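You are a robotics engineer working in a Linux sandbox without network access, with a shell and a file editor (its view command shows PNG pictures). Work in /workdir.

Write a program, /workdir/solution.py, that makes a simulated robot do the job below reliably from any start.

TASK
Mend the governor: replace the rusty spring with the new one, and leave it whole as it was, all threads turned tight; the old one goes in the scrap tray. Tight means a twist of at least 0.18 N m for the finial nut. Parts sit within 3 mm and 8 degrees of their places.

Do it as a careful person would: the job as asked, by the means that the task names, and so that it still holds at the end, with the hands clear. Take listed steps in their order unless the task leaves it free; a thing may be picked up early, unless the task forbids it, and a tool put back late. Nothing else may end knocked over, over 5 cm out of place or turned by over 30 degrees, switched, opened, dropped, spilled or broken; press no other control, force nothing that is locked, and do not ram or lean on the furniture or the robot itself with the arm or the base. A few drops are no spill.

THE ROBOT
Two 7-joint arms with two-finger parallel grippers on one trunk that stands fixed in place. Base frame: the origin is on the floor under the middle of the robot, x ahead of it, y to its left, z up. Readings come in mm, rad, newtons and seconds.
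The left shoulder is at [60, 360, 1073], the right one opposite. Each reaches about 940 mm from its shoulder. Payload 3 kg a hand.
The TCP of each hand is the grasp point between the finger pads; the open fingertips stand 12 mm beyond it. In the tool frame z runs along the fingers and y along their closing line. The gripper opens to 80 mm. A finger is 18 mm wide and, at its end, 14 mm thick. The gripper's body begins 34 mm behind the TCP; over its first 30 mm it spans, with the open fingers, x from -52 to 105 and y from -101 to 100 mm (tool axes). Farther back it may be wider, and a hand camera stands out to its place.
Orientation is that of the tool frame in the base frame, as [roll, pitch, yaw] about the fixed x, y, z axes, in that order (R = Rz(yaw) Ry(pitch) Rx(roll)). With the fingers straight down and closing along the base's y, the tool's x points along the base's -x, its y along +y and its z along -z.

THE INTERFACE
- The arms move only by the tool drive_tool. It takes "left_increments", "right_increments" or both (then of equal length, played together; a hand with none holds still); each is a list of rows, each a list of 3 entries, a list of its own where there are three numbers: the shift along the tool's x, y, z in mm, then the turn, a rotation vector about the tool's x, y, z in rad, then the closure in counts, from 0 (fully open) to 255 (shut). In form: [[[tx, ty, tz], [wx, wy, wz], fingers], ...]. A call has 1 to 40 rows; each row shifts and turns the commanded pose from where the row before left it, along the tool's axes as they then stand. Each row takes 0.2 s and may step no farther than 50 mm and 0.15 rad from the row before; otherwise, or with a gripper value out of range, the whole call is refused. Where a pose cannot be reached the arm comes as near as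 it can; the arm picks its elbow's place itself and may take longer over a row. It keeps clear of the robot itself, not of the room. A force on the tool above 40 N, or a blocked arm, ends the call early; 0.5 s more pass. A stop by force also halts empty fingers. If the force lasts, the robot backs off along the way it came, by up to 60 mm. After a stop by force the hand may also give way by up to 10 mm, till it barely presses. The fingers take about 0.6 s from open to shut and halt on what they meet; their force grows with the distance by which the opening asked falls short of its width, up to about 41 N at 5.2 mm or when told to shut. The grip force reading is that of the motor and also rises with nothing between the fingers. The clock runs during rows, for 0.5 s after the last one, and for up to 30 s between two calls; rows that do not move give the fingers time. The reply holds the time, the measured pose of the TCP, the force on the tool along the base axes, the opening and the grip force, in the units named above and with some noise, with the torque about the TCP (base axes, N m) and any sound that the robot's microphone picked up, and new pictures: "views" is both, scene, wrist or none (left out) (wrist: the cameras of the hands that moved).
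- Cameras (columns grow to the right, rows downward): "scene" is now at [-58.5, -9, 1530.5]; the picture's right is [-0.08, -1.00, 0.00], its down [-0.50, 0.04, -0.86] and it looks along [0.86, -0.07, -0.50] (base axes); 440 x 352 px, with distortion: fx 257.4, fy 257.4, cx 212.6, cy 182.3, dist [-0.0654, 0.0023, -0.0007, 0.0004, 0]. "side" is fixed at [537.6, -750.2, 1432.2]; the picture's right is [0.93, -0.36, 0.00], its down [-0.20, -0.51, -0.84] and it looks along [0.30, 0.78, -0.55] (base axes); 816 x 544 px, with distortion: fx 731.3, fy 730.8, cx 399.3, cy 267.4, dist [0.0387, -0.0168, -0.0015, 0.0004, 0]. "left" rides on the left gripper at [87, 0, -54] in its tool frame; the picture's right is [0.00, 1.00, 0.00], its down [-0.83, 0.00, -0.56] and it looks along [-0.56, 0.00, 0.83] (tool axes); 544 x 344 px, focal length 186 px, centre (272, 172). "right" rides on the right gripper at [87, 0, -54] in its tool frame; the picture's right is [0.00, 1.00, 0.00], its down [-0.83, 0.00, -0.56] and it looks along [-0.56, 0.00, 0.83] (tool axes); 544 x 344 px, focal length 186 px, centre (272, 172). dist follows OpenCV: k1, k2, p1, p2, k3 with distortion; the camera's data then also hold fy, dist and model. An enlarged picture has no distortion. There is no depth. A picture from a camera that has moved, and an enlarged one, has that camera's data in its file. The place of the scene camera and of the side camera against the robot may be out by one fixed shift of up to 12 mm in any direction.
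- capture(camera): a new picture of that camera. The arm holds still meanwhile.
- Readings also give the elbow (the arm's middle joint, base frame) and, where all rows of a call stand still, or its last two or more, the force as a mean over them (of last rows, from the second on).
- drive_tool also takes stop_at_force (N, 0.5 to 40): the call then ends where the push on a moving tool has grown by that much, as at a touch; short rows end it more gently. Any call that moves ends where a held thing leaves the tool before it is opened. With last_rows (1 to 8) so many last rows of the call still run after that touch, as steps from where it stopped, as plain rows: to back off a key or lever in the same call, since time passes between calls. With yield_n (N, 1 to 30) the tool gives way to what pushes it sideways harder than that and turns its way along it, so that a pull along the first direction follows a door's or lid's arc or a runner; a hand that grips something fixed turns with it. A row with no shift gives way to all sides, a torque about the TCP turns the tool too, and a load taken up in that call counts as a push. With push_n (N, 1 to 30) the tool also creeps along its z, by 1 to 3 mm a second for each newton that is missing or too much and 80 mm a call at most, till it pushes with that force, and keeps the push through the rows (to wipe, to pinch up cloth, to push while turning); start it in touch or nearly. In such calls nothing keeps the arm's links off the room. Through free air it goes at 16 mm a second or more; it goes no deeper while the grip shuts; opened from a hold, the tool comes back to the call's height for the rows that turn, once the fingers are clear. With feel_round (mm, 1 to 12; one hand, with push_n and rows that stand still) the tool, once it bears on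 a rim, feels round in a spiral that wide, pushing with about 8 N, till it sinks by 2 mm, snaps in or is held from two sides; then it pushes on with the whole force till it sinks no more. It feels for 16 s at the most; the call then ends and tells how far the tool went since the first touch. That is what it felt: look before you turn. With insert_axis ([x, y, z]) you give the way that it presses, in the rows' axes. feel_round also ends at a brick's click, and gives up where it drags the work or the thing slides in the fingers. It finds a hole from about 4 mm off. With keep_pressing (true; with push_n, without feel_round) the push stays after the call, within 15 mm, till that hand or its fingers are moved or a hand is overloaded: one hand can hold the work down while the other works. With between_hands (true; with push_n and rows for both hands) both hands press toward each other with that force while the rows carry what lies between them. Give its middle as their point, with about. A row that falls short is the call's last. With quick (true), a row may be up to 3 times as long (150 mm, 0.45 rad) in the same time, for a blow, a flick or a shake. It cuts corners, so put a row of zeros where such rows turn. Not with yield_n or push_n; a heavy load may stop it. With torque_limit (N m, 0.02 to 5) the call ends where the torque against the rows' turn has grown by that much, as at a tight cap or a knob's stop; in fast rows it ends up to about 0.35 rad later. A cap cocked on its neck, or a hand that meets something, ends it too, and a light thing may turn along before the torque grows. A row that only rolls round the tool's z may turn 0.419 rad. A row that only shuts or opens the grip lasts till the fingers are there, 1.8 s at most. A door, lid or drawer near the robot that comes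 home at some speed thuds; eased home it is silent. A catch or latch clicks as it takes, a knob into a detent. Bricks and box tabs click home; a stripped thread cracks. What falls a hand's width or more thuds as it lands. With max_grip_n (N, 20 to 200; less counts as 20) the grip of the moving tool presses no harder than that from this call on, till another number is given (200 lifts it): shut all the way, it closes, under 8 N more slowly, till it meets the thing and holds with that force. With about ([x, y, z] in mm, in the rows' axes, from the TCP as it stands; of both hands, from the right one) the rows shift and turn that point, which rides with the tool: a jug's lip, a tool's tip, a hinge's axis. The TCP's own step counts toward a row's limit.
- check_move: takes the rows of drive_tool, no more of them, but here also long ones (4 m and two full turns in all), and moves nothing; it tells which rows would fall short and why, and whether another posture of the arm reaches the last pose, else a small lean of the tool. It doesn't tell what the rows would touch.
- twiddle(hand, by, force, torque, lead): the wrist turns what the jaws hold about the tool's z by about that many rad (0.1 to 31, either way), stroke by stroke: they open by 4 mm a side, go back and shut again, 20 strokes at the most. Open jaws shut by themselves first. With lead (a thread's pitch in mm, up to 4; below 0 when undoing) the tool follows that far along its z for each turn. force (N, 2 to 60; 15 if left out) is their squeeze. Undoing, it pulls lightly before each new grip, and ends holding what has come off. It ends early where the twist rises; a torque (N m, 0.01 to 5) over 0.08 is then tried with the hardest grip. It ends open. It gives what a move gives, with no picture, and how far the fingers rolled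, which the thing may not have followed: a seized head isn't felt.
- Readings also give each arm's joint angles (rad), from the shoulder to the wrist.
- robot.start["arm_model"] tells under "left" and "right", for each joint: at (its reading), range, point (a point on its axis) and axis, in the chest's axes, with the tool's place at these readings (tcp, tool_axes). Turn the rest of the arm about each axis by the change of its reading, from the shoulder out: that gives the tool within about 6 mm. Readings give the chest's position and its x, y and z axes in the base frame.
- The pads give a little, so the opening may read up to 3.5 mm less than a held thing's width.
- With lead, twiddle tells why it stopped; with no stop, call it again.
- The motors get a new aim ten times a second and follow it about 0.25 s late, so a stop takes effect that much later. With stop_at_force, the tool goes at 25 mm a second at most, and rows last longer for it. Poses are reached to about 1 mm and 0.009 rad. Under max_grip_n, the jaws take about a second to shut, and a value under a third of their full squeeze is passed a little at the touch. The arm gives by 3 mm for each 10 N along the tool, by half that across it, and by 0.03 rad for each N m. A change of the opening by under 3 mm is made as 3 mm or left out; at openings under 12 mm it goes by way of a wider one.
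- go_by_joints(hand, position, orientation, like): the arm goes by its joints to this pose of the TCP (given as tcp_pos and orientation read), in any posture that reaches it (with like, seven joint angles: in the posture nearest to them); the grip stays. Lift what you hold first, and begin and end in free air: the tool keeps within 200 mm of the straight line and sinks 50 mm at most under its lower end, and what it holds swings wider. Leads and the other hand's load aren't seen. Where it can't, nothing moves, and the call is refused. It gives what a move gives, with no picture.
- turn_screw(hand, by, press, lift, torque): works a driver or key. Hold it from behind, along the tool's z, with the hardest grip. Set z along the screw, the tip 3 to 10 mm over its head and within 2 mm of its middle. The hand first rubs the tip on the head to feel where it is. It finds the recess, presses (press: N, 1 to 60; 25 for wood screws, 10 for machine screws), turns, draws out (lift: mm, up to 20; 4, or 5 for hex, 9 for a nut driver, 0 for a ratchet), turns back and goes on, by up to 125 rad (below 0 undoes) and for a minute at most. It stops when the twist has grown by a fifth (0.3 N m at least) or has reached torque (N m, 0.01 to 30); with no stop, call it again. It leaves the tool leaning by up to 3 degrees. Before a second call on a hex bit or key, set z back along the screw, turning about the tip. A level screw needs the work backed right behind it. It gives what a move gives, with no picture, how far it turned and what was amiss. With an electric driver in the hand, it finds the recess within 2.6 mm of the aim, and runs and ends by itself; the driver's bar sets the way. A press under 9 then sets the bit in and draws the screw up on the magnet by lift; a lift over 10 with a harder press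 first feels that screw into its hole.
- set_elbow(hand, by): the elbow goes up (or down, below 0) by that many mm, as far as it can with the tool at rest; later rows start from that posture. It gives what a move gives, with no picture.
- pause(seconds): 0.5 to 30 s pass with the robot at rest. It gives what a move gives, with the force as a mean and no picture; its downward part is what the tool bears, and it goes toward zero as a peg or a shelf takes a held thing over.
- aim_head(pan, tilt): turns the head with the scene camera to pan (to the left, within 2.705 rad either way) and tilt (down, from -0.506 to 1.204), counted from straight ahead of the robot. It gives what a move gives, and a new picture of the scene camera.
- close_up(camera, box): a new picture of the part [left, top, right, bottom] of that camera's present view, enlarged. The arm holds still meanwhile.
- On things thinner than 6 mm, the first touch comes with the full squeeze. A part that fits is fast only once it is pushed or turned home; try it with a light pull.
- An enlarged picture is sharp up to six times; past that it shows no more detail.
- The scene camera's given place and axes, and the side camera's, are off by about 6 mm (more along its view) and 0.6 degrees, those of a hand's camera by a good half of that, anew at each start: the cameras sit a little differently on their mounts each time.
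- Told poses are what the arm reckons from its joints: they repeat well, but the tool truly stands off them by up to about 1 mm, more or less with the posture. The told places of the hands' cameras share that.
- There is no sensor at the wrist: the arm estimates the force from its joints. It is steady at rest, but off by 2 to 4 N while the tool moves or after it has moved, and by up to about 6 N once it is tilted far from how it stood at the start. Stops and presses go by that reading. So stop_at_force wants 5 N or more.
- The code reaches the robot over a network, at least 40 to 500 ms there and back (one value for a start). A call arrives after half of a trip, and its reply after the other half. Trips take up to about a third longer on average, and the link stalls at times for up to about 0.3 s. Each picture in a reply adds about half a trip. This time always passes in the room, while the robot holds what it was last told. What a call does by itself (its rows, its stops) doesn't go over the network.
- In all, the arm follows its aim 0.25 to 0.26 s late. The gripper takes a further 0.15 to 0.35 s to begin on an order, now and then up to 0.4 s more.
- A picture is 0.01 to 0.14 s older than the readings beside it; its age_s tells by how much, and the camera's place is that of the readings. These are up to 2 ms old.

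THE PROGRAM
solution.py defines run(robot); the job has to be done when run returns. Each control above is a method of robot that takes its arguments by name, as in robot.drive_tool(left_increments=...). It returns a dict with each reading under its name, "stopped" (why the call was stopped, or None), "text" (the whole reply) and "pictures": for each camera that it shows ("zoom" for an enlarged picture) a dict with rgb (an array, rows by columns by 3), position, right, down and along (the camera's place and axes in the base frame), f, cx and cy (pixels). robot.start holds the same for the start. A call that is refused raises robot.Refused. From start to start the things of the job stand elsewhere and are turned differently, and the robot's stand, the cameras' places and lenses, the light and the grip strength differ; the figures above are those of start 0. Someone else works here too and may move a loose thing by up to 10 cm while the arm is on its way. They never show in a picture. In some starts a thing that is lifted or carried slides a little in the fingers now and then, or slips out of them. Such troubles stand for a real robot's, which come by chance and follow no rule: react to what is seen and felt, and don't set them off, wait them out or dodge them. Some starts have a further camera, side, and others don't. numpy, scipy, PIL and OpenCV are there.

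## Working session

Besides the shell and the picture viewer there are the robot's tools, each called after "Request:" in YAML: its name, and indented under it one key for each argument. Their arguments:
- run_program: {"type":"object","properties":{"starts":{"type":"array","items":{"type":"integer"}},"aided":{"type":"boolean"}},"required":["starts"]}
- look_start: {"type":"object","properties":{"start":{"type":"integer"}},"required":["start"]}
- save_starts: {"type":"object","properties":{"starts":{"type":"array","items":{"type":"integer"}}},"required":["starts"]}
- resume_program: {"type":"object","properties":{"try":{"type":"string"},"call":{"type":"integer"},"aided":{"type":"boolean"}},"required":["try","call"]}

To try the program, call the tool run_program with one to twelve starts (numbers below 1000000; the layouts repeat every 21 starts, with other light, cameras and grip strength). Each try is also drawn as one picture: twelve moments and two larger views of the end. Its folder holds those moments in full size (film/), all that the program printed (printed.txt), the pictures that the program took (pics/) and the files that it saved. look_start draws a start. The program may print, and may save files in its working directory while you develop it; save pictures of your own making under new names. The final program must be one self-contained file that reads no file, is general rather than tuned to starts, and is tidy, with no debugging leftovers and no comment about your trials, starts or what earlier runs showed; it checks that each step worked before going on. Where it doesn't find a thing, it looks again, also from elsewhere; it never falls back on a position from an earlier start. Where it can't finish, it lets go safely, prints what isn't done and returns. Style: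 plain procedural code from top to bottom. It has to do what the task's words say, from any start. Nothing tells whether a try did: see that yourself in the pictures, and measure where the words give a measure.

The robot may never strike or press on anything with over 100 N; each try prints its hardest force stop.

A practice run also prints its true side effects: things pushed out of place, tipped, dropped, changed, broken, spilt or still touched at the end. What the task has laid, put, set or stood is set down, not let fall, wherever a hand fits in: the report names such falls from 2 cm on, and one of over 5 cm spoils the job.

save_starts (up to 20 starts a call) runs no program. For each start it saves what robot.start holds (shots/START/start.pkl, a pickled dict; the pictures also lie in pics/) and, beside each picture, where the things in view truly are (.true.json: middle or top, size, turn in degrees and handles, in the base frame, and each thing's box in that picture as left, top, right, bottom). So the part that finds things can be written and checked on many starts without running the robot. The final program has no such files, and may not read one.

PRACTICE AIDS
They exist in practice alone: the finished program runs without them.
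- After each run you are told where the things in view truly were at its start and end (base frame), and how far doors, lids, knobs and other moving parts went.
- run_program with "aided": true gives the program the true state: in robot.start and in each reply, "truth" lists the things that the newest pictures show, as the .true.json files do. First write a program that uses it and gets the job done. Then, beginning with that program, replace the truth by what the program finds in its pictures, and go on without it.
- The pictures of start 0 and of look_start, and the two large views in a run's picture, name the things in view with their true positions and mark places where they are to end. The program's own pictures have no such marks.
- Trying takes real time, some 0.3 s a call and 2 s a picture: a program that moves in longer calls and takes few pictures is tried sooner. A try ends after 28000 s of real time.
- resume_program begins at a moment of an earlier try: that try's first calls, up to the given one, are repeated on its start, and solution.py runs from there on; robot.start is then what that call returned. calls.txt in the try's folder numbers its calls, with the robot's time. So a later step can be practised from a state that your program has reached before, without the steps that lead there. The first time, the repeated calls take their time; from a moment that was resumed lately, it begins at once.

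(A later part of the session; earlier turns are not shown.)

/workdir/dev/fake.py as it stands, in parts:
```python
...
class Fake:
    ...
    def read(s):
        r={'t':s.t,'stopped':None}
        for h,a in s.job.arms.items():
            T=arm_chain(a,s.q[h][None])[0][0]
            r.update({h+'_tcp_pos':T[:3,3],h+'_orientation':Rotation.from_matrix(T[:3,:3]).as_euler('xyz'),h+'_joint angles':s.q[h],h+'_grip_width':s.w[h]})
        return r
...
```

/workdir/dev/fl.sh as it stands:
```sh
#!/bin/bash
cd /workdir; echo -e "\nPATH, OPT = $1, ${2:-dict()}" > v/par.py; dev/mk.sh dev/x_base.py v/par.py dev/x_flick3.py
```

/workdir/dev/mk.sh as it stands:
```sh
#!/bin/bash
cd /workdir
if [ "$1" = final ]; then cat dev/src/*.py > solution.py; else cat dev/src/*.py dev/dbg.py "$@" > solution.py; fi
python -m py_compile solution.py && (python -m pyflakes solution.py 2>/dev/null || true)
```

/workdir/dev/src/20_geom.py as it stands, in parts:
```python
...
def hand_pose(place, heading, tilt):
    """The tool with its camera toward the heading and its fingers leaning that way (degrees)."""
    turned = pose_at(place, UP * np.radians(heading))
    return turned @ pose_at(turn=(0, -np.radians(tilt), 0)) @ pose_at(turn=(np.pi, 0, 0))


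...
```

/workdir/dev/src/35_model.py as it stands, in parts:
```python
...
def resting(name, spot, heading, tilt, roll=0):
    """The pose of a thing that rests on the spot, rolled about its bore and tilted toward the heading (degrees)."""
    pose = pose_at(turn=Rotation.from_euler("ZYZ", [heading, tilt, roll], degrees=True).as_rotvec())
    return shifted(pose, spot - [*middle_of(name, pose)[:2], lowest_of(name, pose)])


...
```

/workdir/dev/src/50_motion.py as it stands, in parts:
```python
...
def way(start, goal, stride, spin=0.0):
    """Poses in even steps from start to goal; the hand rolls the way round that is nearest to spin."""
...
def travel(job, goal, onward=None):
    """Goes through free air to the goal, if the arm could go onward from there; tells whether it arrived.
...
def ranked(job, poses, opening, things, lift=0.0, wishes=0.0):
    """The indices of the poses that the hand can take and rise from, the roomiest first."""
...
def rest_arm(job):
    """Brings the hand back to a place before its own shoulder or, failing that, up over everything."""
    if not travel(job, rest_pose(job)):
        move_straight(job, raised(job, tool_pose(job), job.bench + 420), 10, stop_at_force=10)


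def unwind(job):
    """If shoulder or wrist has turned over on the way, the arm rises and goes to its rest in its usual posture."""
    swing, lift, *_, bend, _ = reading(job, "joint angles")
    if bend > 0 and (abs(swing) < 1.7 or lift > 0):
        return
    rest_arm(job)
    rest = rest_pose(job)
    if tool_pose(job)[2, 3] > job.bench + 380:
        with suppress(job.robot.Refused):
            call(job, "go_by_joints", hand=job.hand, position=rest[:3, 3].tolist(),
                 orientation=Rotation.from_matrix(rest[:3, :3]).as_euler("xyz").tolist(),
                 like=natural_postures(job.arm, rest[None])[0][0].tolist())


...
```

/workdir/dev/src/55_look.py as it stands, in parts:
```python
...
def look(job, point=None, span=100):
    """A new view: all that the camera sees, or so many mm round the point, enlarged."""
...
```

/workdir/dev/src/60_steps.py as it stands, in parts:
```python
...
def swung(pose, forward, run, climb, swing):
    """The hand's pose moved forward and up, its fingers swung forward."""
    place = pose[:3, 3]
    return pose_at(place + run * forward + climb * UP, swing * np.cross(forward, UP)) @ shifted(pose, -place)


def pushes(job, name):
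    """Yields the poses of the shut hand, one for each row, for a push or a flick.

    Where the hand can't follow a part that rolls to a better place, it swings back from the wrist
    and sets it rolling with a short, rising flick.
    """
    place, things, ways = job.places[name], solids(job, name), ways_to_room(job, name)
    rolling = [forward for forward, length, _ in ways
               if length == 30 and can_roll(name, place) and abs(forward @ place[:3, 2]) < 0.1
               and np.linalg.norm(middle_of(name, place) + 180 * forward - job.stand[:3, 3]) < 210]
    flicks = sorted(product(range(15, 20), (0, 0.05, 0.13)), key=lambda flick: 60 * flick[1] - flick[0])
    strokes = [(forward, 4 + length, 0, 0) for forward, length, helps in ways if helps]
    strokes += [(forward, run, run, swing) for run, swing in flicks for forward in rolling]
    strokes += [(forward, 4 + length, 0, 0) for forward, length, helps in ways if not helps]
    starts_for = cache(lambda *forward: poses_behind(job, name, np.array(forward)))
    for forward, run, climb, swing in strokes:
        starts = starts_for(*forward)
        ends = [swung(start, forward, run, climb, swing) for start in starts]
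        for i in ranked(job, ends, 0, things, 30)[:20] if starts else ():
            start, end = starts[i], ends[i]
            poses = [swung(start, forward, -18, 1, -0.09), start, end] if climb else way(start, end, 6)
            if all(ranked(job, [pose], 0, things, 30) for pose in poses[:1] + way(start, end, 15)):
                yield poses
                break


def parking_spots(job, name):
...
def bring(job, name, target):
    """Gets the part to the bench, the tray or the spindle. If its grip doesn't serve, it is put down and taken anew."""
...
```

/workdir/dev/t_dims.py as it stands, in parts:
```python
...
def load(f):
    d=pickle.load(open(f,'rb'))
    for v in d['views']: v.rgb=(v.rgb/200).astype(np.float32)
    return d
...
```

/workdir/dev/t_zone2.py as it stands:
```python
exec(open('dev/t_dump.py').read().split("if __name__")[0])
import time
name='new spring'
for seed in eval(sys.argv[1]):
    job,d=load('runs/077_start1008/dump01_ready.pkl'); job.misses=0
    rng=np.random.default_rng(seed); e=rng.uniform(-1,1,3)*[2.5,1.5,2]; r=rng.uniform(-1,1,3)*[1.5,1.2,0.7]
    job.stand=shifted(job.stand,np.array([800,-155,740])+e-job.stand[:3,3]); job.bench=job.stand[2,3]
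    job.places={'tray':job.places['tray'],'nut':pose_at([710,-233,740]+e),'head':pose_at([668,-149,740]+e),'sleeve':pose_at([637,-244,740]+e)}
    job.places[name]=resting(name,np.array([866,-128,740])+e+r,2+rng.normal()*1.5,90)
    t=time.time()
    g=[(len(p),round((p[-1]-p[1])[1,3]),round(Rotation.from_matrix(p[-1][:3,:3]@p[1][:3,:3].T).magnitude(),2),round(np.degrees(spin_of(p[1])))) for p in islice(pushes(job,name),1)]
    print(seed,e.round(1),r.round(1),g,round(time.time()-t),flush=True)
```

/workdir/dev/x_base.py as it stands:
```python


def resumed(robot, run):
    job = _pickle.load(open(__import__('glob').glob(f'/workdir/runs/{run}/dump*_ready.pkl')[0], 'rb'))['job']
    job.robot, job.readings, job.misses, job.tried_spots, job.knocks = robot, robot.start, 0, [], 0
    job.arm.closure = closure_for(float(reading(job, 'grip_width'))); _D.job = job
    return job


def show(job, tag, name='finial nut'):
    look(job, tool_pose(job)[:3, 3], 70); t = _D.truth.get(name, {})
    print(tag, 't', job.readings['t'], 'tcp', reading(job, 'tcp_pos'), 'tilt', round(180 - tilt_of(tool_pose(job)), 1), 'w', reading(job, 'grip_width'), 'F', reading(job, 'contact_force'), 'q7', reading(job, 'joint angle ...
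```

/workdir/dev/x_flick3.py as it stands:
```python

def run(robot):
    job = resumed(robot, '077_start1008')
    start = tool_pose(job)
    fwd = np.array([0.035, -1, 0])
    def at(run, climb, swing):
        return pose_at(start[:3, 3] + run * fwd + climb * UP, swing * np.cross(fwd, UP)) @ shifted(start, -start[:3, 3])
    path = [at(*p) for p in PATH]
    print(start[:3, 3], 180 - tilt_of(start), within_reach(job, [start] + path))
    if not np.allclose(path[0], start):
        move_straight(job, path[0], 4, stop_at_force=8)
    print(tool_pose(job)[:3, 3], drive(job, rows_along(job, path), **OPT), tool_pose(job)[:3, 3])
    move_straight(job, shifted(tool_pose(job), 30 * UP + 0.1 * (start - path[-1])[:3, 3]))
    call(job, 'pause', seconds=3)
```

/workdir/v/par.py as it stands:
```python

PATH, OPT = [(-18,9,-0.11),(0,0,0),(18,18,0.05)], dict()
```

Request:
resume_program:
  try: "071_start315"
  call: 150

```text
start 315: the program ran to its end; ended at 506 s after 5 calls; force stops 0; side effects: none; picture: runs/086_start315/film.png
truly, at the start (base frame, mm): spring middle [866.0, -128.0, 751.0], turned -88.0 degrees; governor sleeve middle [800.0, -155.0, 850.0], turned -90.0 degrees; three-ball governor head middle [805.0, -155.0, 886.0], turned -90.0 degrees; finial nut middle [800.0, -155.0, 925.0], turned -90.0 degrees; rusty spring middle [800.0, -155.0, 826.0], turned -90.0 degrees; scrap tray top [735.0, -5.0, 744.0], turned -90.0 degrees
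truly, at the end (base frame, mm): spring middle [874.0, -227.0, 751.0], turned 94.0 degrees; governor sleeve middle [639.0, -245.0, 750.0], turned -89.0 degrees; three-ball governor head middle [668.0, -150.0, 766.0], turned -90.0 degrees; finial nut middle [711.0, -233.0, 753.0], turned -180.0 degrees; rusty spring middle [732.0, -11.0, 758.0], turned -27.0 degrees; scrap tray top [735.0, -5.0, 744.0], turned -90.0 degrees; scrap tray middle [735.0, -5.0, 752.0], turned -90.0 degrees; leaflet middle [1067.0, -163.0, 873.0], turned -89.0 degrees; peg board middle [765.0, -310.0, 750.0], turned -90.0 degrees; red handwheel middle [825.0, 110.0, 749.0], turned -90.0 degrees; bronze injector middle [904.0, 114.0, 749.0], turned -78.0 degrees; steam whistle middle [741.0, 114.0, 749.0], turned -100.0 degrees; pressure gauge middle [650.0, 114.0, 749.0], turned -82.0 degrees; brown card box right back ear middle [858.0, 202.0, 741.0], turned to 0.0 degrees (shut 90.0, open 0.0); brown card box right side middle [770.0, 202.0, 741.0], turned to 0.0 degrees (shut 90.0, open 0.0); brown card box right lid wing middle [944.0, 212.0, 741.0], turned to 0.0 degrees (shut 90.0, open 0.0)
truly, parts that move: brown card box right back ear turns from 90 (shut) to 0 (open) degrees: 0 at the start, 0 to 0 on the way, 0 at the end; brown card box right side turns from 90 (shut) to 0 (open) degrees: 0 at the start, 0 to 0 on the way, 0 at the end; brown card box right lid wing turns from 90 (shut) to 0 (open) degrees: 0 at the start, 0 to 0 on the way, 0 at the end
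[ 860.9 -100.   760.2] 25.866533683616325 True
[860.2 -81.8 768.7] None [ 861.  -117.7  778.1]
```

View /workdir/runs/085_start1008/film.png

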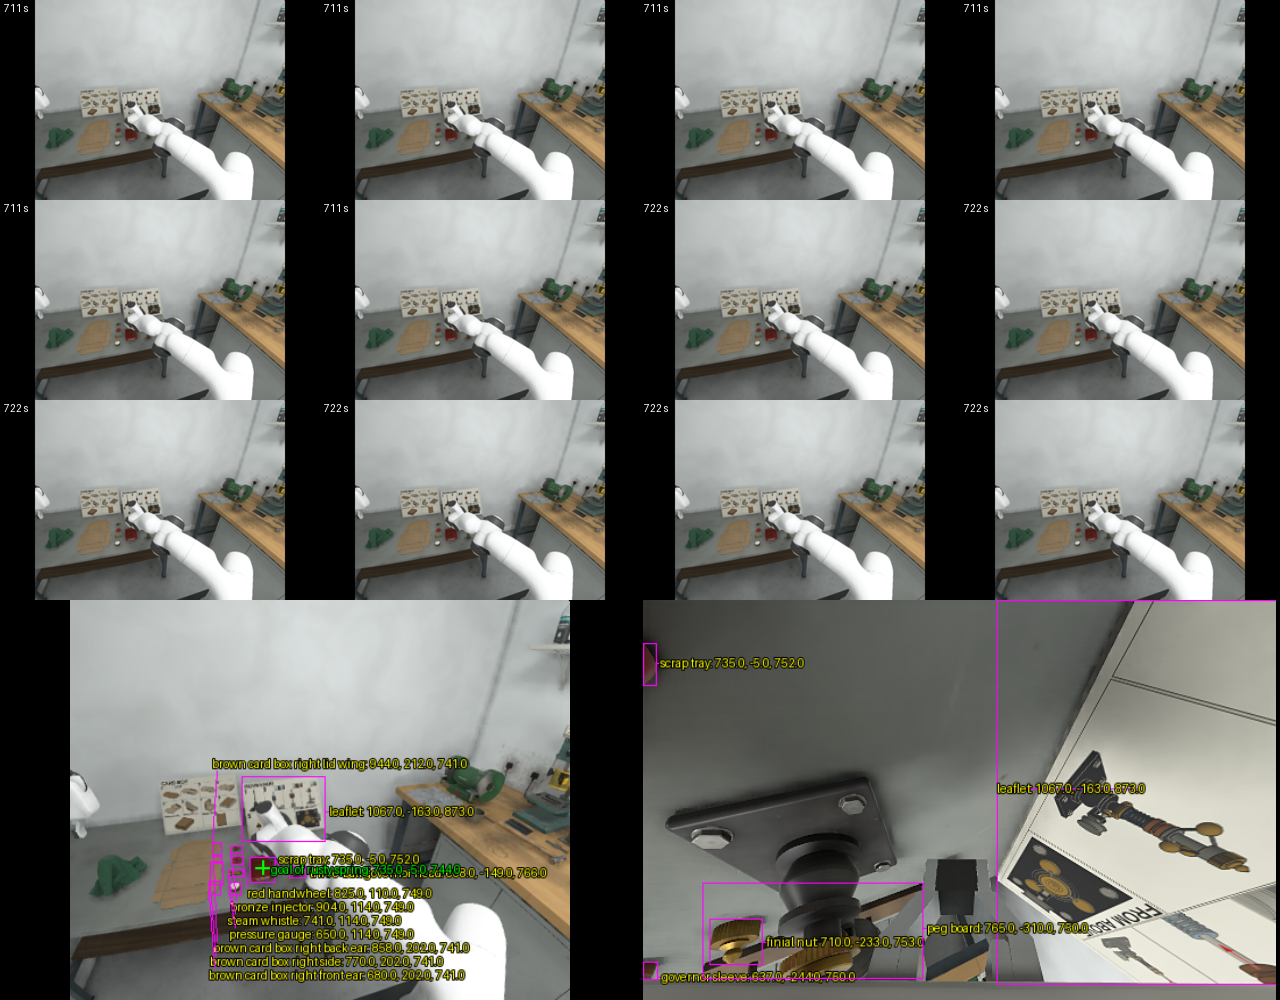

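```bash
cd /workdir && cat >> dev/x_flick3.py <<'EOF'
    job.places = {}
    print(travel(job, hand_pose([740, -240, 1040], 180, 0)))
    look(job)
EOF
dev/fl.sh "[(-18,9,-0.11),(0,0,0),(18,18,0.05)]"
```

```text
(no output)
```

Request:
resume_program:
  try: "076_start1008"
  call: 207

```text
start 1008: the program ran to its end; ended at 728 s after 9 calls; force stops 0; side effects: none; picture: runs/087_start1008/film.png
truly, at the start (base frame, mm): spring middle [866.0, -128.0, 751.0], turned -88.0 degrees; governor sleeve middle [800.0, -155.0, 850.0], turned -90.0 degrees; three-ball governor head middle [805.0, -155.0, 886.0], turned -90.0 degrees; finial nut middle [800.0, -155.0, 925.0], turned -90.0 degrees; rusty spring middle [800.0, -155.0, 826.0], turned -90.0 degrees; scrap tray top [735.0, -5.0, 744.0], turned -90.0 degrees; peg board middle [765.0, -310.0, 750.0], turned -90.0 degrees
truly, at the end (base frame, mm): spring middle [879.0, -250.0, 751.0], turned -86.0 degrees; governor sleeve middle [637.0, -244.0, 750.0], turned -8.0 degrees; three-ball governor head middle [668.0, -149.0, 766.0], turned -90.0 degrees; finial nut middle [710.0, -233.0, 753.0], turned 179.0 degrees; rusty spring middle [735.0, -1.0, 758.0], turned 114.0 degrees; scrap tray top [735.0, -5.0, 744.0], turned -90.0 degrees; peg board middle [765.0, -310.0, 750.0], turned -90.0 degrees; scrap tray middle [735.0, -5.0, 752.0], turned -90.0 degrees; leaflet middle [1067.0, -163.0, 873.0], turned -89.0 degrees
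truly, parts that move: brown card box right back ear turns from 90 (shut) to 0 (open) degrees: 0 at the start, 0 to 0 on the way, 0 at the end; brown card box right side turns from 90 (shut) to 0 (open) degrees: 0 at the start, 0 to 0 on the way, 0 at the end; brown card box right lid wing turns from 90 (shut) to 0 (open) degrees: 0 at the start, 0 to 0 on the way, 0 at the end
[ 863.6 -105.5  759.3] 25.722996896512853 True
[863.1 -86.7 769. ] None [ 864.2 -123.5  777.4]
True
```

```bash
cd /workdir && python - <<'EOF'
import glob
def sub(old,new):
    hits=[f for f in glob.glob('dev/src/*.py') if old in open(f).read()]
    assert len(hits)==1,(hits,old)
    s=open(hits[0]).read(); assert s.count(old)==1; open(hits[0],'w').write(s.replace(old,new))
sub('''            start, end = starts[i], ends[i]
            poses = [swung(start, forward, -18, 1, -0.09), start, end] if climb else way(start, end, 6)
            if all(ranked(job, [pose], 0, things, 30) for pose in poses[:1] + way(start, end, 15)):
                yield poses
                break
''','''            start, end = starts[i], ends[i]
            if all(ranked(job, [pose], 0, things, 30) for pose in way(start, end, 15)):
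                backswings = [swung(start, forward, -18, 9, -0.11), swung(start, forward, -10, 6, -0.06)]
                run_up = [pose for pose in backswings if ranked(job, [pose], 0, things, 30)][:1]
                yield [*run_up, start, end] if climb else way(start, end, 6)
                break
''')
sub('''    Where the hand can't follow a part that rolls to a better place, it swings back from the wrist
    and sets it rolling with a short, rising flick.
''','''    Where the hand can't follow a part that rolls to a better place, it swings back from the wrist
    as far as there is room, and sets the part rolling with a short, rising flick.
''')
sub("product(range(15, 20), (0, 0.05, 0.13))","product(range(15, 19), (0, 0.05, 0.13))")
EOF
sed -i 's/round((p\[-1\]-p\[1\])\[1,3\])/round((p[-2]-p[0])[1,3]),round((p[-1]-p[-2])[1,3])/; s/p\[1\]\[:3,:3\]/p[-2][:3,:3]/; s/spin_of(p\[1\])/spin_of(p[-2])/' dev/t_zone2.py
(OMP_NUM_THREADS=1 timeout 560 python dev/t_zone2.py "range(0,20,2)" > v/z1.txt 2>&1 &); OMP_NUM_THREADS=1 timeout 560 python dev/t_zone2.py "range(1,20,2)" > v/z2.txt 2>&1; sleep 10; cat v/z1.txt v/z2.txt; dev/fl.sh "[(-18,9,-0.11),(0,0,0),(18,18,0.05)]"
```

```text
0 [ 0.7 -0.7 -1.8] [-1.5  0.8  0.6] [(3, -10, -16, 0.0, 90)] 29
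2 [-1.2 -0.6  1.3] [-1.2  0.2  0.3] [(3, -18, -15, 0.0, 90)] 29
4 [2.2 0.  1.9] [-1.3  0.3 -0.2] [(3, -10, -15, 0.0, 90)] 25
6 [ 0.2 -0.5 -0.5] [-0.4  1.2  0.2] [(3, -10, -16, 0.0, 90)] 30
8 [-0.9  1.5 -0.7] [ 0.9  0.9 -0.2] [(3, -10, -16, 0.0, 90)] 30
10 [ 2.3 -0.9  1.3] [-1.1  0.  -0.5] [(3, -18, -15, 0.0, 90)] 25
12 [-1.2  1.3 -1.2] [-1.  -0.4 -0.4] [(3, -10, -15, 0.0, 90)] 26
14 [ 1.7 -0.4  0.8] [1.1 0.3 0.1] [(3, -10, -15, 0.0, 90)] 29
16 [ 0.3 -0.2 -1.6] [-0.5  0.3 -0.7] [(3, -10, -15, 0.0, 90)] 26
18 [-0.5  0.7 -0.9] [-1.3  1.1  0.1] [(3, -10, -16, 0.0, 90)] 27
1 [ 0.1  1.4 -1.4] [ 1.3 -0.5 -0.1] [(3, -10, -18, 0.05, 90)] 31
3 [-2.1 -0.8  1.2] [ 0.2 -1.  -0.1] [(3, -18, -18, 0.05, 90)] 33
5 [1.5 0.9 0.1] [-0.6 -1.1 -0.2] [(3, -10, -17, 0.05, 90)] 26
7 [0.6 1.2 1.1] [-0.8 -0.5  0.5] [(3, -10, -18, 0.05, 90)] 28
9 [ 1.9 -0.6  0.4] [0.8 0.5 0.6] [(3, -18, -15, 0.0, 90)] 31
11 [-1.9 -0.   0.4] [-1.4 -0.8  0.6] [(3, -18, -17, 0.05, 90)] 31
13 [1.8 1.1 1.2] [-0.7 -1.   0.6] [(3, -18, -18, 0.05, 90)] 29
15 [ 1.   0.9 -0.6] [-1.4  0.2 -0.5] [(3, -10, -15, 0.0, 90)] 26
17 [ 1.7 -1.   0.2] [-0.4 -0.7 -0.2] [(3, -18, -18, 0.05, 90)] 30
19 [-0.4  1.3 -0.9] [-1.3 -0.5  0.3] [(3, -10, -18, 0.05, 90)] 27
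```

Request:
resume_program:
  try: "074_start105"
  call: 155

```text
start 105: the program ran to its end; ended at 512 s after 9 calls; force stops 0; side effects: none; picture: runs/088_start105/film.png
truly, at the start (base frame, mm): spring middle [866.0, -128.0, 751.0], turned -88.0 degrees; governor sleeve middle [800.0, -155.0, 850.0], turned -90.0 degrees; three-ball governor head middle [805.0, -155.0, 886.0], turned -90.0 degrees; finial nut middle [800.0, -155.0, 925.0], turned -90.0 degrees; rusty spring middle [800.0, -155.0, 826.0], turned -90.0 degrees; scrap tray top [735.0, -5.0, 744.0], turned -90.0 degrees
truly, at the end (base frame, mm): spring middle [876.0, -229.0, 751.0], turned 96.0 degrees; governor sleeve middle [638.0, -233.0, 750.0], turned -111.0 degrees; three-ball governor head middle [668.0, -137.0, 766.0], turned -80.0 degrees; finial nut middle [711.0, -221.0, 753.0], turned -113.0 degrees; rusty spring middle [734.0, -13.0, 758.0], turned -92.0 degrees; scrap tray top [735.0, -5.0, 744.0], turned -90.0 degrees; peg board middle [765.0, -310.0, 750.0], turned -90.0 degrees; scrap tray middle [735.0, -5.0, 752.0], turned -90.0 degrees; leaflet middle [1067.0, -163.0, 873.0], turned -89.0 degrees
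truly, parts that move: brown card box right back ear turns from 90 (shut) to 0 (open) degrees: 0 at the start, 0 to 0 on the way, 0 at the end; brown card box right side turns from 90 (shut) to 0 (open) degrees: 0 at the start, 0 to 0 on the way, 0 at the end; brown card box right lid wing turns from 90 (shut) to 0 (open) degrees: 0 at the start, 0 to 0 on the way, 0 at the end
[ 860.1 -102.4  760.6] 26.050326820610934 True
[859.7 -83.9 769.3] None [ 860.7 -120.8  777.9]
True
```

Request:
resume_program:
  try: "071_start294"
  call: 153

```text
start 294: the program ran to its end; ended at 517 s after 9 calls; force stops 0; side effects: none; picture: runs/089_start294/film.png
truly, at the start (base frame, mm): spring middle [866.0, -128.0, 751.0], turned -88.0 degrees; governor sleeve middle [800.0, -155.0, 850.0], turned -90.0 degrees; three-ball governor head middle [805.0, -155.0, 886.0], turned -90.0 degrees; finial nut middle [800.0, -155.0, 925.0], turned -90.0 degrees; rusty spring middle [800.0, -155.0, 826.0], turned -90.0 degrees; scrap tray top [735.0, -5.0, 744.0], turned -90.0 degrees; brown card box right front ear middle [680.0, 202.0, 741.0], turned to -0.0 degrees (shut 90.0, open 0.0); pressure gauge middle [650.0, 114.0, 749.0], turned -82.0 degrees; steam whistle middle [741.0, 114.0, 749.0], turned -100.0 degrees; brown card box right side middle [770.0, 202.0, 741.0], turned to 0.0 degrees (shut 90.0, open 0.0); brown card box wall top middle [657.0, 315.0, 741.0], turned to -0.0 degrees (shut 90.0, open 0.0); brown card box front wall middle [682.0, 315.0, 741.0], turned to -0.0 degrees (shut 90.0, open 0.0); brown card box inner wall middle [633.0, 315.0, 741.0], turned to 0.0 degrees (shut 90.0, open 0.0); brown card box middle [770.0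, 315.0, 741.0], turned -90.0 degrees; red handwheel middle [825.0, 110.0, 749.0], turned -90.0 degrees; brown card box right back ear middle [858.0, 202.0, 741.0], turned to 0.0 degrees (shut 90.0, open 0.0)
truly, at the end (base frame, mm): spring middle [878.0, -243.0, 751.0], turned -84.0 degrees; governor sleeve middle [639.0, -244.0, 750.0], turned -9.0 degrees; three-ball governor head middle [667.0, -149.0, 766.0], turned -90.0 degrees; finial nut middle [711.0, -234.0, 753.0], turned 180.0 degrees; rusty spring middle [732.0, 0.0, 758.0], turned 120.0 degrees; scrap tray top [735.0, -5.0, 744.0], turned -90.0 degrees; peg board middle [765.0, -310.0, 750.0], turned -90.0 degrees; scrap tray middle [735.0, -5.0, 752.0], turned -90.0 degrees; leaflet middle [1067.0, -163.0, 873.0], turned -89.0 degrees
truly, parts that move: brown card box right front ear turns from 90 (shut) to 0 (open) degrees: -0 at the start, -0 to -0 on the way, -0 at the end; brown card box right side turns from 90 (shut) to 0 (open) degrees: 0 at the start, 0 to 0 on the way, 0 at the end; brown card box wall top turns from 90 (shut) to 0 (open) degrees: -0 at the start, -0 to -0 on the way, -0 at the end; brown card box front wall turns from 90 (shut) to 0 (open) degrees: -0 at the start, -0 to -0 on the way, -0 at the end; brown card box inner wall turns from 90 (shut) to 0 (open) degrees: 0 at the start, 0 to 0 on the way, 0 at the end; brown card box right back ear turns from 90 (shut) to 0 (open) degrees: 0 at the start, 0 to 0 on the way, 0 at the end; brown card box right lid wing turns from 90 (shut) to 0 (open) degrees: 0 at the start, 0 to 0 on the way, 0 at the end
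[ 860.  -101.   759.5] 25.914959521838625 True
[859.8 -82.8 768.2] None [ 860.2 -118.9  776.9]
True
```

```bash
cd /workdir && python - <<'EOF'
import glob
def sub(old,new):
    hits=[f for f in glob.glob('dev/src/*.py') if old in open(f).read()]
    assert len(hits)==1,(hits,old)
    s=open(hits[0]).read(); assert s.count(old)==1; open(hits[0],'w').write(s.replace(old,new))
sub('''backswings = [swung(start, forward, -18, 9, -0.11), swung(start, forward, -10, 6, -0.06)]''','''backswings = [swung(start, forward, -back, up, -back / 165) for back, up in ((18, 9), (18, 14), (9, 7))]''')
sub("flicks = sorted(product(range(15, 19), (0, 0.05, 0.13)), key=lambda flick: 60 * flick[1] - flick[0])","flicks = [*product((18, 17, 16, 15), (0, 0.05)), (18, 0.13), (15, 0.13)]")
EOF
sed -i 's/round((p\[-2\]-p\[0\])\[1,3\])/round((p[-2]-p[0])[1,3]),round((p[-2]-p[0])[2,3])/' dev/t_zone2.py
(OMP_NUM_THREADS=1 timeout 560 python dev/t_zone2.py "range(0,16,2)" > v/z1.txt 2>&1 &); OMP_NUM_THREADS=1 timeout 560 python dev/t_zone2.py "range(1,16,2)" > v/z2.txt 2>&1; sleep 10; cat v/z1.txt v/z2.txt; dev/fl.sh "[(-18,14,-0.11),(0,0,0),(17,17,0.05)]"
```

```text
0 [ 0.7 -0.7 -1.8] [-1.5  0.8  0.6] [(3, -18, -14, -18, 0.05, 90)] 26
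2 [-1.2 -0.6  1.3] [-1.2  0.2  0.3] [(3, -18, -9, -18, 0.05, 90)] 28
4 [2.2 0.  1.9] [-1.3  0.3 -0.2] [(3, -18, -14, -18, 0.05, 90)] 24
6 [ 0.2 -0.5 -0.5] [-0.4  1.2  0.2] [(3, -18, -14, -18, 0.05, 90)] 30
8 [-0.9  1.5 -0.7] [ 0.9  0.9 -0.2] [(3, -9, -7, -18, 0.05, 90)] 28
10 [ 2.3 -0.9  1.3] [-1.1  0.  -0.5] [(3, -18, -9, -18, 0.05, 90)] 24
12 [-1.2  1.3 -1.2] [-1.  -0.4 -0.4] [(3, -9, -7, -18, 0.05, 90)] 25
14 [ 1.7 -0.4  0.8] [1.1 0.3 0.1] [(3, -18, -14, -18, 0.05, 90)] 28
1 [ 0.1  1.4 -1.4] [ 1.3 -0.5 -0.1] [(3, -9, -7, -18, 0.05, 90)] 27
3 [-2.1 -0.8  1.2] [ 0.2 -1.  -0.1] [(3, -18, -9, -18, 0.05, 90)] 31
5 [1.5 0.9 0.1] [-0.6 -1.1 -0.2] [(3, -18, -14, -17, 0.05, 90)] 24
7 [0.6 1.2 1.1] [-0.8 -0.5  0.5] [(3, -18, -14, -18, 0.05, 90)] 27
9 [ 1.9 -0.6  0.4] [0.8 0.5 0.6] [(3, -18, -9, -18, 0.05, 90)] 28
11 [-1.9 -0.   0.4] [-1.4 -0.8  0.6] [(3, -18, -9, -17, 0.05, 90)] 30
13 [1.8 1.1 1.2] [-0.7 -1.   0.6] [(3, -18, -9, -18, 0.05, 90)] 27
15 [ 1.   0.9 -0.6] [-1.4  0.2 -0.5] [(3, -18, -14, -18, 0.05, 90)] 24
```

Request:
resume_program:
  try: "071_start315"
  call: 150

```text
start 315: the program ran to its end; ended at 512 s after 9 calls; force stops 0; side effects: none; picture: runs/090_start315/film.png
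truly, at the start (base frame, mm): spring middle [866.0, -128.0, 751.0], turned -88.0 degrees; governor sleeve middle [800.0, -155.0, 850.0], turned -90.0 degrees; three-ball governor head middle [805.0, -155.0, 886.0], turned -90.0 degrees; finial nut middle [800.0, -155.0, 925.0], turned -90.0 degrees; rusty spring middle [800.0, -155.0, 826.0], turned -90.0 degrees; scrap tray top [735.0, -5.0, 744.0], turned -90.0 degrees
truly, at the end (base frame, mm): spring middle [883.0, -174.0, 751.0], turned -69.0 degrees; governor sleeve middle [639.0, -245.0, 750.0], turned -89.0 degrees; three-ball governor head middle [668.0, -150.0, 766.0], turned -90.0 degrees; finial nut middle [711.0, -233.0, 753.0], turned -180.0 degrees; rusty spring middle [732.0, -11.0, 758.0], turned -27.0 degrees; scrap tray top [735.0, -5.0, 744.0], turned -90.0 degrees; peg board middle [765.0, -310.0, 750.0], turned -90.0 degrees; scrap tray middle [735.0, -5.0, 752.0], turned -90.0 degrees; leaflet middle [1067.0, -163.0, 873.0], turned -89.0 degrees
truly, parts that move: brown card box right back ear turns from 90 (shut) to 0 (open) degrees: 0 at the start, 0 to 0 on the way, 0 at the end; brown card box right side turns from 90 (shut) to 0 (open) degrees: 0 at the start, 0 to 0 on the way, 0 at the end; brown card box right lid wing turns from 90 (shut) to 0 (open) degrees: 0 at the start, 0 to 0 on the way, 0 at the end
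[ 860.9 -100.   760.2] 25.866533683616325 True
[860.3 -81.1 773.9] None [ 861.  -116.9  776. ]
True
```

Request:
resume_program:
  try: "076_start1008"
  call: 207

```text
start 1008: the program ran to its end; ended at 729 s after 9 calls; force stops 0; side effects: none; picture: runs/091_start1008/film.png
truly, at the start (base frame, mm): spring middle [866.0, -128.0, 751.0], turned -88.0 degrees; governor sleeve middle [800.0, -155.0, 850.0], turned -90.0 degrees; three-ball governor head middle [805.0, -155.0, 886.0], turned -90.0 degrees; finial nut middle [800.0, -155.0, 925.0], turned -90.0 degrees; rusty spring middle [800.0, -155.0, 826.0], turned -90.0 degrees; scrap tray top [735.0, -5.0, 744.0], turned -90.0 degrees; peg board middle [765.0, -310.0, 750.0], turned -90.0 degrees
truly, at the end (base frame, mm): spring middle [882.0, -242.0, 751.0], turned -84.0 degrees; governor sleeve middle [637.0, -244.0, 750.0], turned -8.0 degrees; three-ball governor head middle [668.0, -149.0, 766.0], turned -90.0 degrees; finial nut middle [710.0, -233.0, 753.0], turned 179.0 degrees; rusty spring middle [735.0, -1.0, 758.0], turned 114.0 degrees; scrap tray top [735.0, -5.0, 744.0], turned -90.0 degrees; peg board middle [765.0, -310.0, 750.0], turned -90.0 degrees; scrap tray middle [735.0, -5.0, 752.0], turned -90.0 degrees; leaflet middle [1067.0, -163.0, 873.0], turned -89.0 degrees
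truly, parts that move: brown card box right back ear turns from 90 (shut) to 0 (open) degrees: 0 at the start, 0 to 0 on the way, 0 at the end; brown card box right side turns from 90 (shut) to 0 (open) degrees: 0 at the start, 0 to 0 on the way, 0 at the end; brown card box right lid wing turns from 90 (shut) to 0 (open) degrees: 0 at the start, 0 to 0 on the way, 0 at the end
[ 863.6 -105.5  759.3] 25.722996896512853 True
[863.  -86.9 773.4] None [ 863.7 -122.1  777. ]
True
```

```bash
cd /workdir && dev/fl.sh "[(-11,7,-0.067),(0,0,0),(17,17,0.05)]"
```

```text
(no output)
```

Request:
resume_program:
  try: "071_start315"
  call: 150

```text
start 315: the program ran to its end; ended at 511 s after 9 calls; force stops 0; side effects: none; picture: runs/092_start315/film.png
truly, at the start (base frame, mm): spring middle [866.0, -128.0, 751.0], turned -88.0 degrees; governor sleeve middle [800.0, -155.0, 850.0], turned -90.0 degrees; three-ball governor head middle [805.0, -155.0, 886.0], turned -90.0 degrees; finial nut middle [800.0, -155.0, 925.0], turned -90.0 degrees; rusty spring middle [800.0, -155.0, 826.0], turned -90.0 degrees; scrap tray top [735.0, -5.0, 744.0], turned -90.0 degrees
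truly, at the end (base frame, mm): spring middle [878.0, -203.0, 751.0], turned 98.0 degrees; governor sleeve middle [639.0, -245.0, 750.0], turned -89.0 degrees; three-ball governor head middle [668.0, -150.0, 766.0], turned -90.0 degrees; finial nut middle [711.0, -233.0, 753.0], turned -180.0 degrees; rusty spring middle [732.0, -11.0, 758.0], turned -27.0 degrees; scrap tray top [735.0, -5.0, 744.0], turned -90.0 degrees; peg board middle [765.0, -310.0, 750.0], turned -90.0 degrees; scrap tray middle [735.0, -5.0, 752.0], turned -90.0 degrees; leaflet middle [1067.0, -163.0, 873.0], turned -89.0 degrees
truly, parts that move: brown card box right back ear turns from 90 (shut) to 0 (open) degrees: 0 at the start, 0 to 0 on the way, 0 at the end; brown card box right side turns from 90 (shut) to 0 (open) degrees: 0 at the start, 0 to 0 on the way, 0 at the end; brown card box right lid wing turns from 90 (shut) to 0 (open) degrees: 0 at the start, 0 to 0 on the way, 0 at the end
[ 860.9 -100.   760.2] 25.866533683616325 True
[861.  -88.1 767.5] None [ 861.3 -116.4  777.6]
True
```

Request:
resume_program:
  try: "076_start1008"
  call: 207

```text
start 1008: the program ran to its end; ended at 728 s after 9 calls; force stops 0; side effects: none; picture: runs/093_start1008/film.png
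truly, at the start (base frame, mm): spring middle [866.0, -128.0, 751.0], turned -88.0 degrees; governor sleeve middle [800.0, -155.0, 850.0], turned -90.0 degrees; three-ball governor head middle [805.0, -155.0, 886.0], turned -90.0 degrees; finial nut middle [800.0, -155.0, 925.0], turned -90.0 degrees; rusty spring middle [800.0, -155.0, 826.0], turned -90.0 degrees; scrap tray top [735.0, -5.0, 744.0], turned -90.0 degrees; peg board middle [765.0, -310.0, 750.0], turned -90.0 degrees
truly, at the end (base frame, mm): spring middle [875.0, -198.0, 751.0], turned -85.0 degrees; governor sleeve middle [637.0, -244.0, 750.0], turned -8.0 degrees; three-ball governor head middle [668.0, -149.0, 766.0], turned -90.0 degrees; finial nut middle [710.0, -233.0, 753.0], turned 179.0 degrees; rusty spring middle [735.0, -1.0, 758.0], turned 114.0 degrees; scrap tray top [735.0, -5.0, 744.0], turned -90.0 degrees; peg board middle [765.0, -310.0, 750.0], turned -90.0 degrees; scrap tray middle [735.0, -5.0, 752.0], turned -90.0 degrees; leaflet middle [1067.0, -163.0, 873.0], turned -89.0 degrees
truly, parts that move: brown card box right back ear turns from 90 (shut) to 0 (open) degrees: 0 at the start, 0 to 0 on the way, 0 at the end; brown card box right side turns from 90 (shut) to 0 (open) degrees: 0 at the start, 0 to 0 on the way, 0 at the end; brown card box right lid wing turns from 90 (shut) to 0 (open) degrees: 0 at the start, 0 to 0 on the way, 0 at the end
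[ 863.6 -105.5  759.3] 25.722996896512853 True
[863.  -93.9 767.2] None [ 863.9 -123.   776.5]
True
```

```bash
cd /workdir && python - <<'EOF'
import glob
def sub(old,new):
    hits=[f for f in glob.glob('dev/src/*.py') if old in open(f).read()]
    assert len(hits)==1,(hits,old)
    s=open(hits[0]).read(); assert s.count(old)==1; open(hits[0],'w').write(s.replace(old,new))
sub('''[swung(start, forward, -back, up, -back / 165) for back, up in ((18, 9), (18, 14), (9, 7))]''','''[swung(start, forward, -back, 4.5 + back / 4, -back / 165) for back in (18, 15, 12, 9)]''')
EOF
cat > dev/x_stuck.py <<'EOF'

def run(robot):
    job = resumed(robot, '077_start1010')
    later = _pickle.load(open('/workdir/runs/077_start1010/dump02_travel.pkl', 'rb'))['job']
    job.places = later.places
    job.places['head'] = resting('head', np.array([500., -21, job.bench]), -140, 0)
    job.held, job.lost_over_spindle = None, False
    for name in ('sleeve', 'head', 'nut'):
        bring(job, name, 'spindle')
    print('done')
    rest_arm(job)
EOF
dev/mk.sh dev/x_base.py dev/x_stuck.py
```

```text
(no output)
```

Request:
resume_program:
  try: "076_start1010"
  call: 187
  aided: true

```text
start 1010: the program crashed; ended at 569 s after 24 calls; force stops 0; side effects: none; picture: runs/094_start1010/film.png
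truly, at the start (base frame, mm): spring middle [413.0, -196.0, 754.0], turned 47.0 degrees; governor sleeve middle [495.0, -150.0, 850.0], turned -180.0 degrees; three-ball governor head middle [495.0, -155.0, 886.0], turned -180.0 degrees; finial nut middle [495.0, -150.0, 925.0], turned -180.0 degrees; rusty spring middle [495.0, -150.0, 826.0], turned -180.0 degrees; scrap tray top [645.0, -85.0, 744.0], turned -180.0 degrees; leaflet middle [502.0, -423.0, 873.0], turned -177.0 degrees
truly, at the end (base frame, mm): spring middle [495.0, -150.0, 826.0], turned -32.0 degrees; governor sleeve middle [402.0, 14.0, 750.0], turned -163.0 degrees; three-ball governor head middle [501.0, -17.0, 766.0], turned -170.0 degrees; finial nut middle [417.0, -60.0, 753.0], turned -128.0 degrees; rusty spring middle [641.0, -81.0, 758.0], turned -38.0 degrees; scrap tray top [645.0, -85.0, 744.0], turned -180.0 degrees; peg board middle [340.0, -115.0, 750.0], turned -180.0 degrees; scrap tray middle [645.0, -85.0, 752.0], turned -180.0 degrees
Traceback (most recent call last):
  File "solution.py", line 1765, in run
    bring(job, name, 'spindle')
    ~~~~~^^^^^^^^^^^^^^^^^^^^^^
  File "solution.py", line 1736, in bring
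    try: return _bring(job, *a)
                ~~~~~~^^^^^^^^^
  File "solution.py", line 1709, in g
    try: r = f(job, *a, **k)
             ~^^^^^^^^^^^^^^
  File "solution.py", line 1588, in bring
    find(job, name)
    ~~~~^^^^^^^^^^^
  File "solution.py", line 1709, in g
    try: r = f(job, *a, **k)
             ~^^^^^^^^^^^^^^
  File "solution.py", line 1006, in find
    raise RuntimeError(f"the {name} is nowhere to be seen")
RuntimeError: the sleeve is nowhere to be seen
```

```bash
cd /workdir && cut -c1-260 runs/094_start1010/log.txt | head -20; cat runs/094_start1010/calls.txt | tail -26 | tr '\n' ';'
```

```text
 532.7 #  0  bring sleeve spindle
 532.7 #  0    find sleeve
 534.0 #  1        > set_elbow {'hand': 'left', 'by': 107.44547793186916} tcp [404.6  22.5 840.1] w 39.9 F [ 0.4  0.5 -0.1] | left hand out of reach, approached as far as the arm can: row 1 [ 333.   373.9 1250.9]
 534.0 #  1        travel failed to [ 389.8  380.2 1262.9] dump 1 tcp [404.6  22.5 840.1] tilt 48 head -100 q [-0.21  0.77  0.53  2.2  -1.98 -0.52 -2.66] w 39.9 g 0.1
 542.9 #  3        > set_elbow {'hand': 'left', 'by': 95.2989132137468} tcp [404.3  22.5 999.9] w 39.9 F [ 1.3  1.6 -1.4] | left hand out of reach, approached as far as the arm can: row 1 [ 282.   430.  1301.8]
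 542.9 #  3        travel failed to [ 448.7  -96.5 1039.3] dump 2 tcp [404.3  22.5 999.9] tilt 48 head -100 q [-0.65  0.68  1.25  2.07 -2.85 -0.57 -1.54] w 39.9 g 0.0
 544.1 #  4        > set_elbow {'hand': 'left', 'by': 95.30252075300268} tcp [404.3  22.5 999.9] w 39.9 F [ 1.3  1.7 -1.4] | left hand out of reach, approached as far as the arm can: row 1 [ 281.9  429.9 1302.9]
 544.1 #  4        travel failed to [ 448.7  -96.5 1039.3] dump 3 tcp [404.3  22.5 999.9] tilt 48 head -100 q [-0.65  0.68  1.25  2.07 -2.85 -0.57 -1.54] w 39.9 g 0.0
 545.3 #  5        > set_elbow {'hand': 'left', 'by': 95.28694174012321} tcp [404.3  22.5 999.9] w 39.9 F [ 1.2  1.8 -1.4] | left hand out of reach, approached as far as the arm can: row 1 [ 281.9  430.1 1302. ]
 545.3 #  5        travel failed to [ 448.7  -96.5 1039.3] dump 4 tcp [404.3  22.5 999.9] tilt 48 head -100 q [-0.65  0.68  1.25  2.07 -2.85 -0.57 -1.54] w 39.9 g 0.0
 546.6 #  6        > set_elbow {'hand': 'left', 'by': 95.28694174012321} tcp [404.3  22.5 999.9] w 39.9 F [ 1.2  1.7 -1.4] | left hand out of reach, approached as far as the arm can: row 1 [ 282.1  430.  1302.9]
 546.6 #  6        travel failed to [ 448.7  -96.5 1039.3] dump 5 tcp [404.3  22.5 999.9] tilt 48 head -100 q [-0.65  0.68  1.25  2.07 -2.85 -0.57 -1.54] w 39.9 g 0.0
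 547.9 #  7        > set_elbow {'hand': 'left', 'by': 95.28694174012321} tcp [404.3  22.5 999.9] w 39.9 F [ 1.4  1.8 -1.4] | left hand out of reach, approached as far as the arm can: row 1 [ 282.1  430.  1302.9]
 547.9 #  7        travel failed to [ 389.8  380.2 1262.9] dump 6 tcp [404.3  22.5 999.9] tilt 48 head -100 q [-0.65  0.68  1.25  2.07 -2.85 -0.57 -1.54] w 39.9 g 0.0
 550.5 #  9        > set_elbow {'hand': 'left', 'by': 91.05267455402759} tcp [ 403.    21.8 1008.7] w 39.9 F [ 1.1  1.  -0.4] | left hand out of reach, approached as far as the arm can: row 1 [ 277.   429.1 1307.1]
 550.5 #  9        travel failed to [ 387.5   -7.6 1069.3] dump 7 tcp [ 403.    21.8 1008.7] tilt 48 head -100 q [-0.66  0.66  1.27  2.07 -2.84 -0.58 -1.54] w 39.9 g 0.1
 551.7 # 10        > set_elbow {'hand': 'left', 'by': 91.03101830030687} tcp [ 403.    21.9 1008.7] w 39.9 F [ 1.1  1.1 -0.4] | left hand out of reach, approached as far as the arm can: row 1 [ 277.   429.1 1307.1]
 551.7 # 10        travel failed to [ 387.5   -7.6 1069.3] dump 8 tcp [ 403.    21.9 1008.7] tilt 48 head -100 q [-0.66  0.66  1.27  2.07 -2.84 -0.58 -1.54] w 39.9 g 0.1
 553.0 # 11        > set_elbow {'hand': 'left', 'by': 91.05665203450394} tcp [ 403.    21.8 1008.7] w 39.9 F [ 1.2  1.1 -0.3] | left hand out of reach, approached as far as the arm can: row 1 [ 277.   429.1 1307.1]
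 553.0 # 11        travel failed to [ 387.5   -7.6 1069.3] dump 9 tcp [ 403.    21.8 1008.7] tilt 48 head -100 q [-0.66  0.66  1.27  2.07 -2.84 -0.58 -1.54] w 39.9 g 0.1
186 531.1 s drive_tool;187 532.7 s drive_tool;188 534.0 s set_elbow;189 541.8 s drive_tool;190 542.9 s set_elbow;191 544.1 s set_elbow;192 545.3 s set_elbow;193 546.6 s set_elbow;194 547.9 s set_elbow;195 549.4 s drive_tool;196 550.5 s set_elbow;197 551.7 s set_elbow;198 553.0 s set_elbow;199 554.2 s set_elbow;200 555.5 s set_elbow;201 557.0 s drive_tool;202 558.2 s set_elbow;203 559.3 s set_elbow;204 560.6 s set_elbow;205 561.8 s set_elbow;206 563.0 s set_elbow;207 564.4 s drive_tool;208 565.6 s set_elbow;209 566.8 s set_elbow;210 568.0 s set_elbow;211 569.2 s set_elbow;
```

```bash
cd /workdir && sed -i 's/if tool_pose(job)\[2, 3\] > job.bench + 380:/if tool_pose(job)[2, 3] > job.bench + SPINDLE_TIP + 30:/' dev/src/*.py && grep -n "SPINDLE_TIP + 30" dev/src/*.py && dev/mk.sh dev/x_base.py dev/x_stuck.py
```

```text
dev/src/50_motion.py:195:    if tool_pose(job)[2, 3] > job.bench + SPINDLE_TIP + 30:
```

Request:
resume_program:
  try: "076_start1010"
  call: 187
  aided: true

```text
start 1010: the program ran to its end; ended at 1040 s after 168 calls; force stops 0; side effects: none; picture: runs/095_start1010/film.png
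truly, at the start (base frame, mm): spring middle [413.0, -196.0, 754.0], turned 47.0 degrees; governor sleeve middle [495.0, -150.0, 850.0], turned -180.0 degrees; three-ball governor head middle [495.0, -155.0, 886.0], turned -180.0 degrees; finial nut middle [495.0, -150.0, 925.0], turned -180.0 degrees; rusty spring middle [495.0, -150.0, 826.0], turned -180.0 degrees; scrap tray top [645.0, -85.0, 744.0], turned -180.0 degrees; leaflet middle [502.0, -423.0, 873.0], turned -177.0 degrees
truly, at the end (base frame, mm): spring middle [495.0, -150.0, 826.0], turned -33.0 degrees; governor sleeve middle [495.0, -150.0, 850.0], turned 127.0 degrees; three-ball governor head middle [495.0, -155.0, 886.0], turned 178.0 degrees; finial nut middle [495.0, -150.0, 925.0], turned -137.0 degrees; rusty spring middle [641.0, -81.0, 758.0], turned -38.0 degrees; scrap tray top [645.0, -85.0, 744.0], turned -180.0 degrees
truly, parts that move: brown card box right side turns from 90 (shut) to 0 (open) degrees: 0 at the start, 0 to 0 on the way, 0 at the end; brown card box right back ear turns from 90 (shut) to 0 (open) degrees: 0 at the start, 0 to 0 on the way, 0 at the end; brown card box right front ear turns from 90 (shut) to 0 (open) degrees: -0 at the start, -0 to -0 on the way, -0 at the end
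The nut is not in the fingers.
The nut is not in the fingers.
done
```

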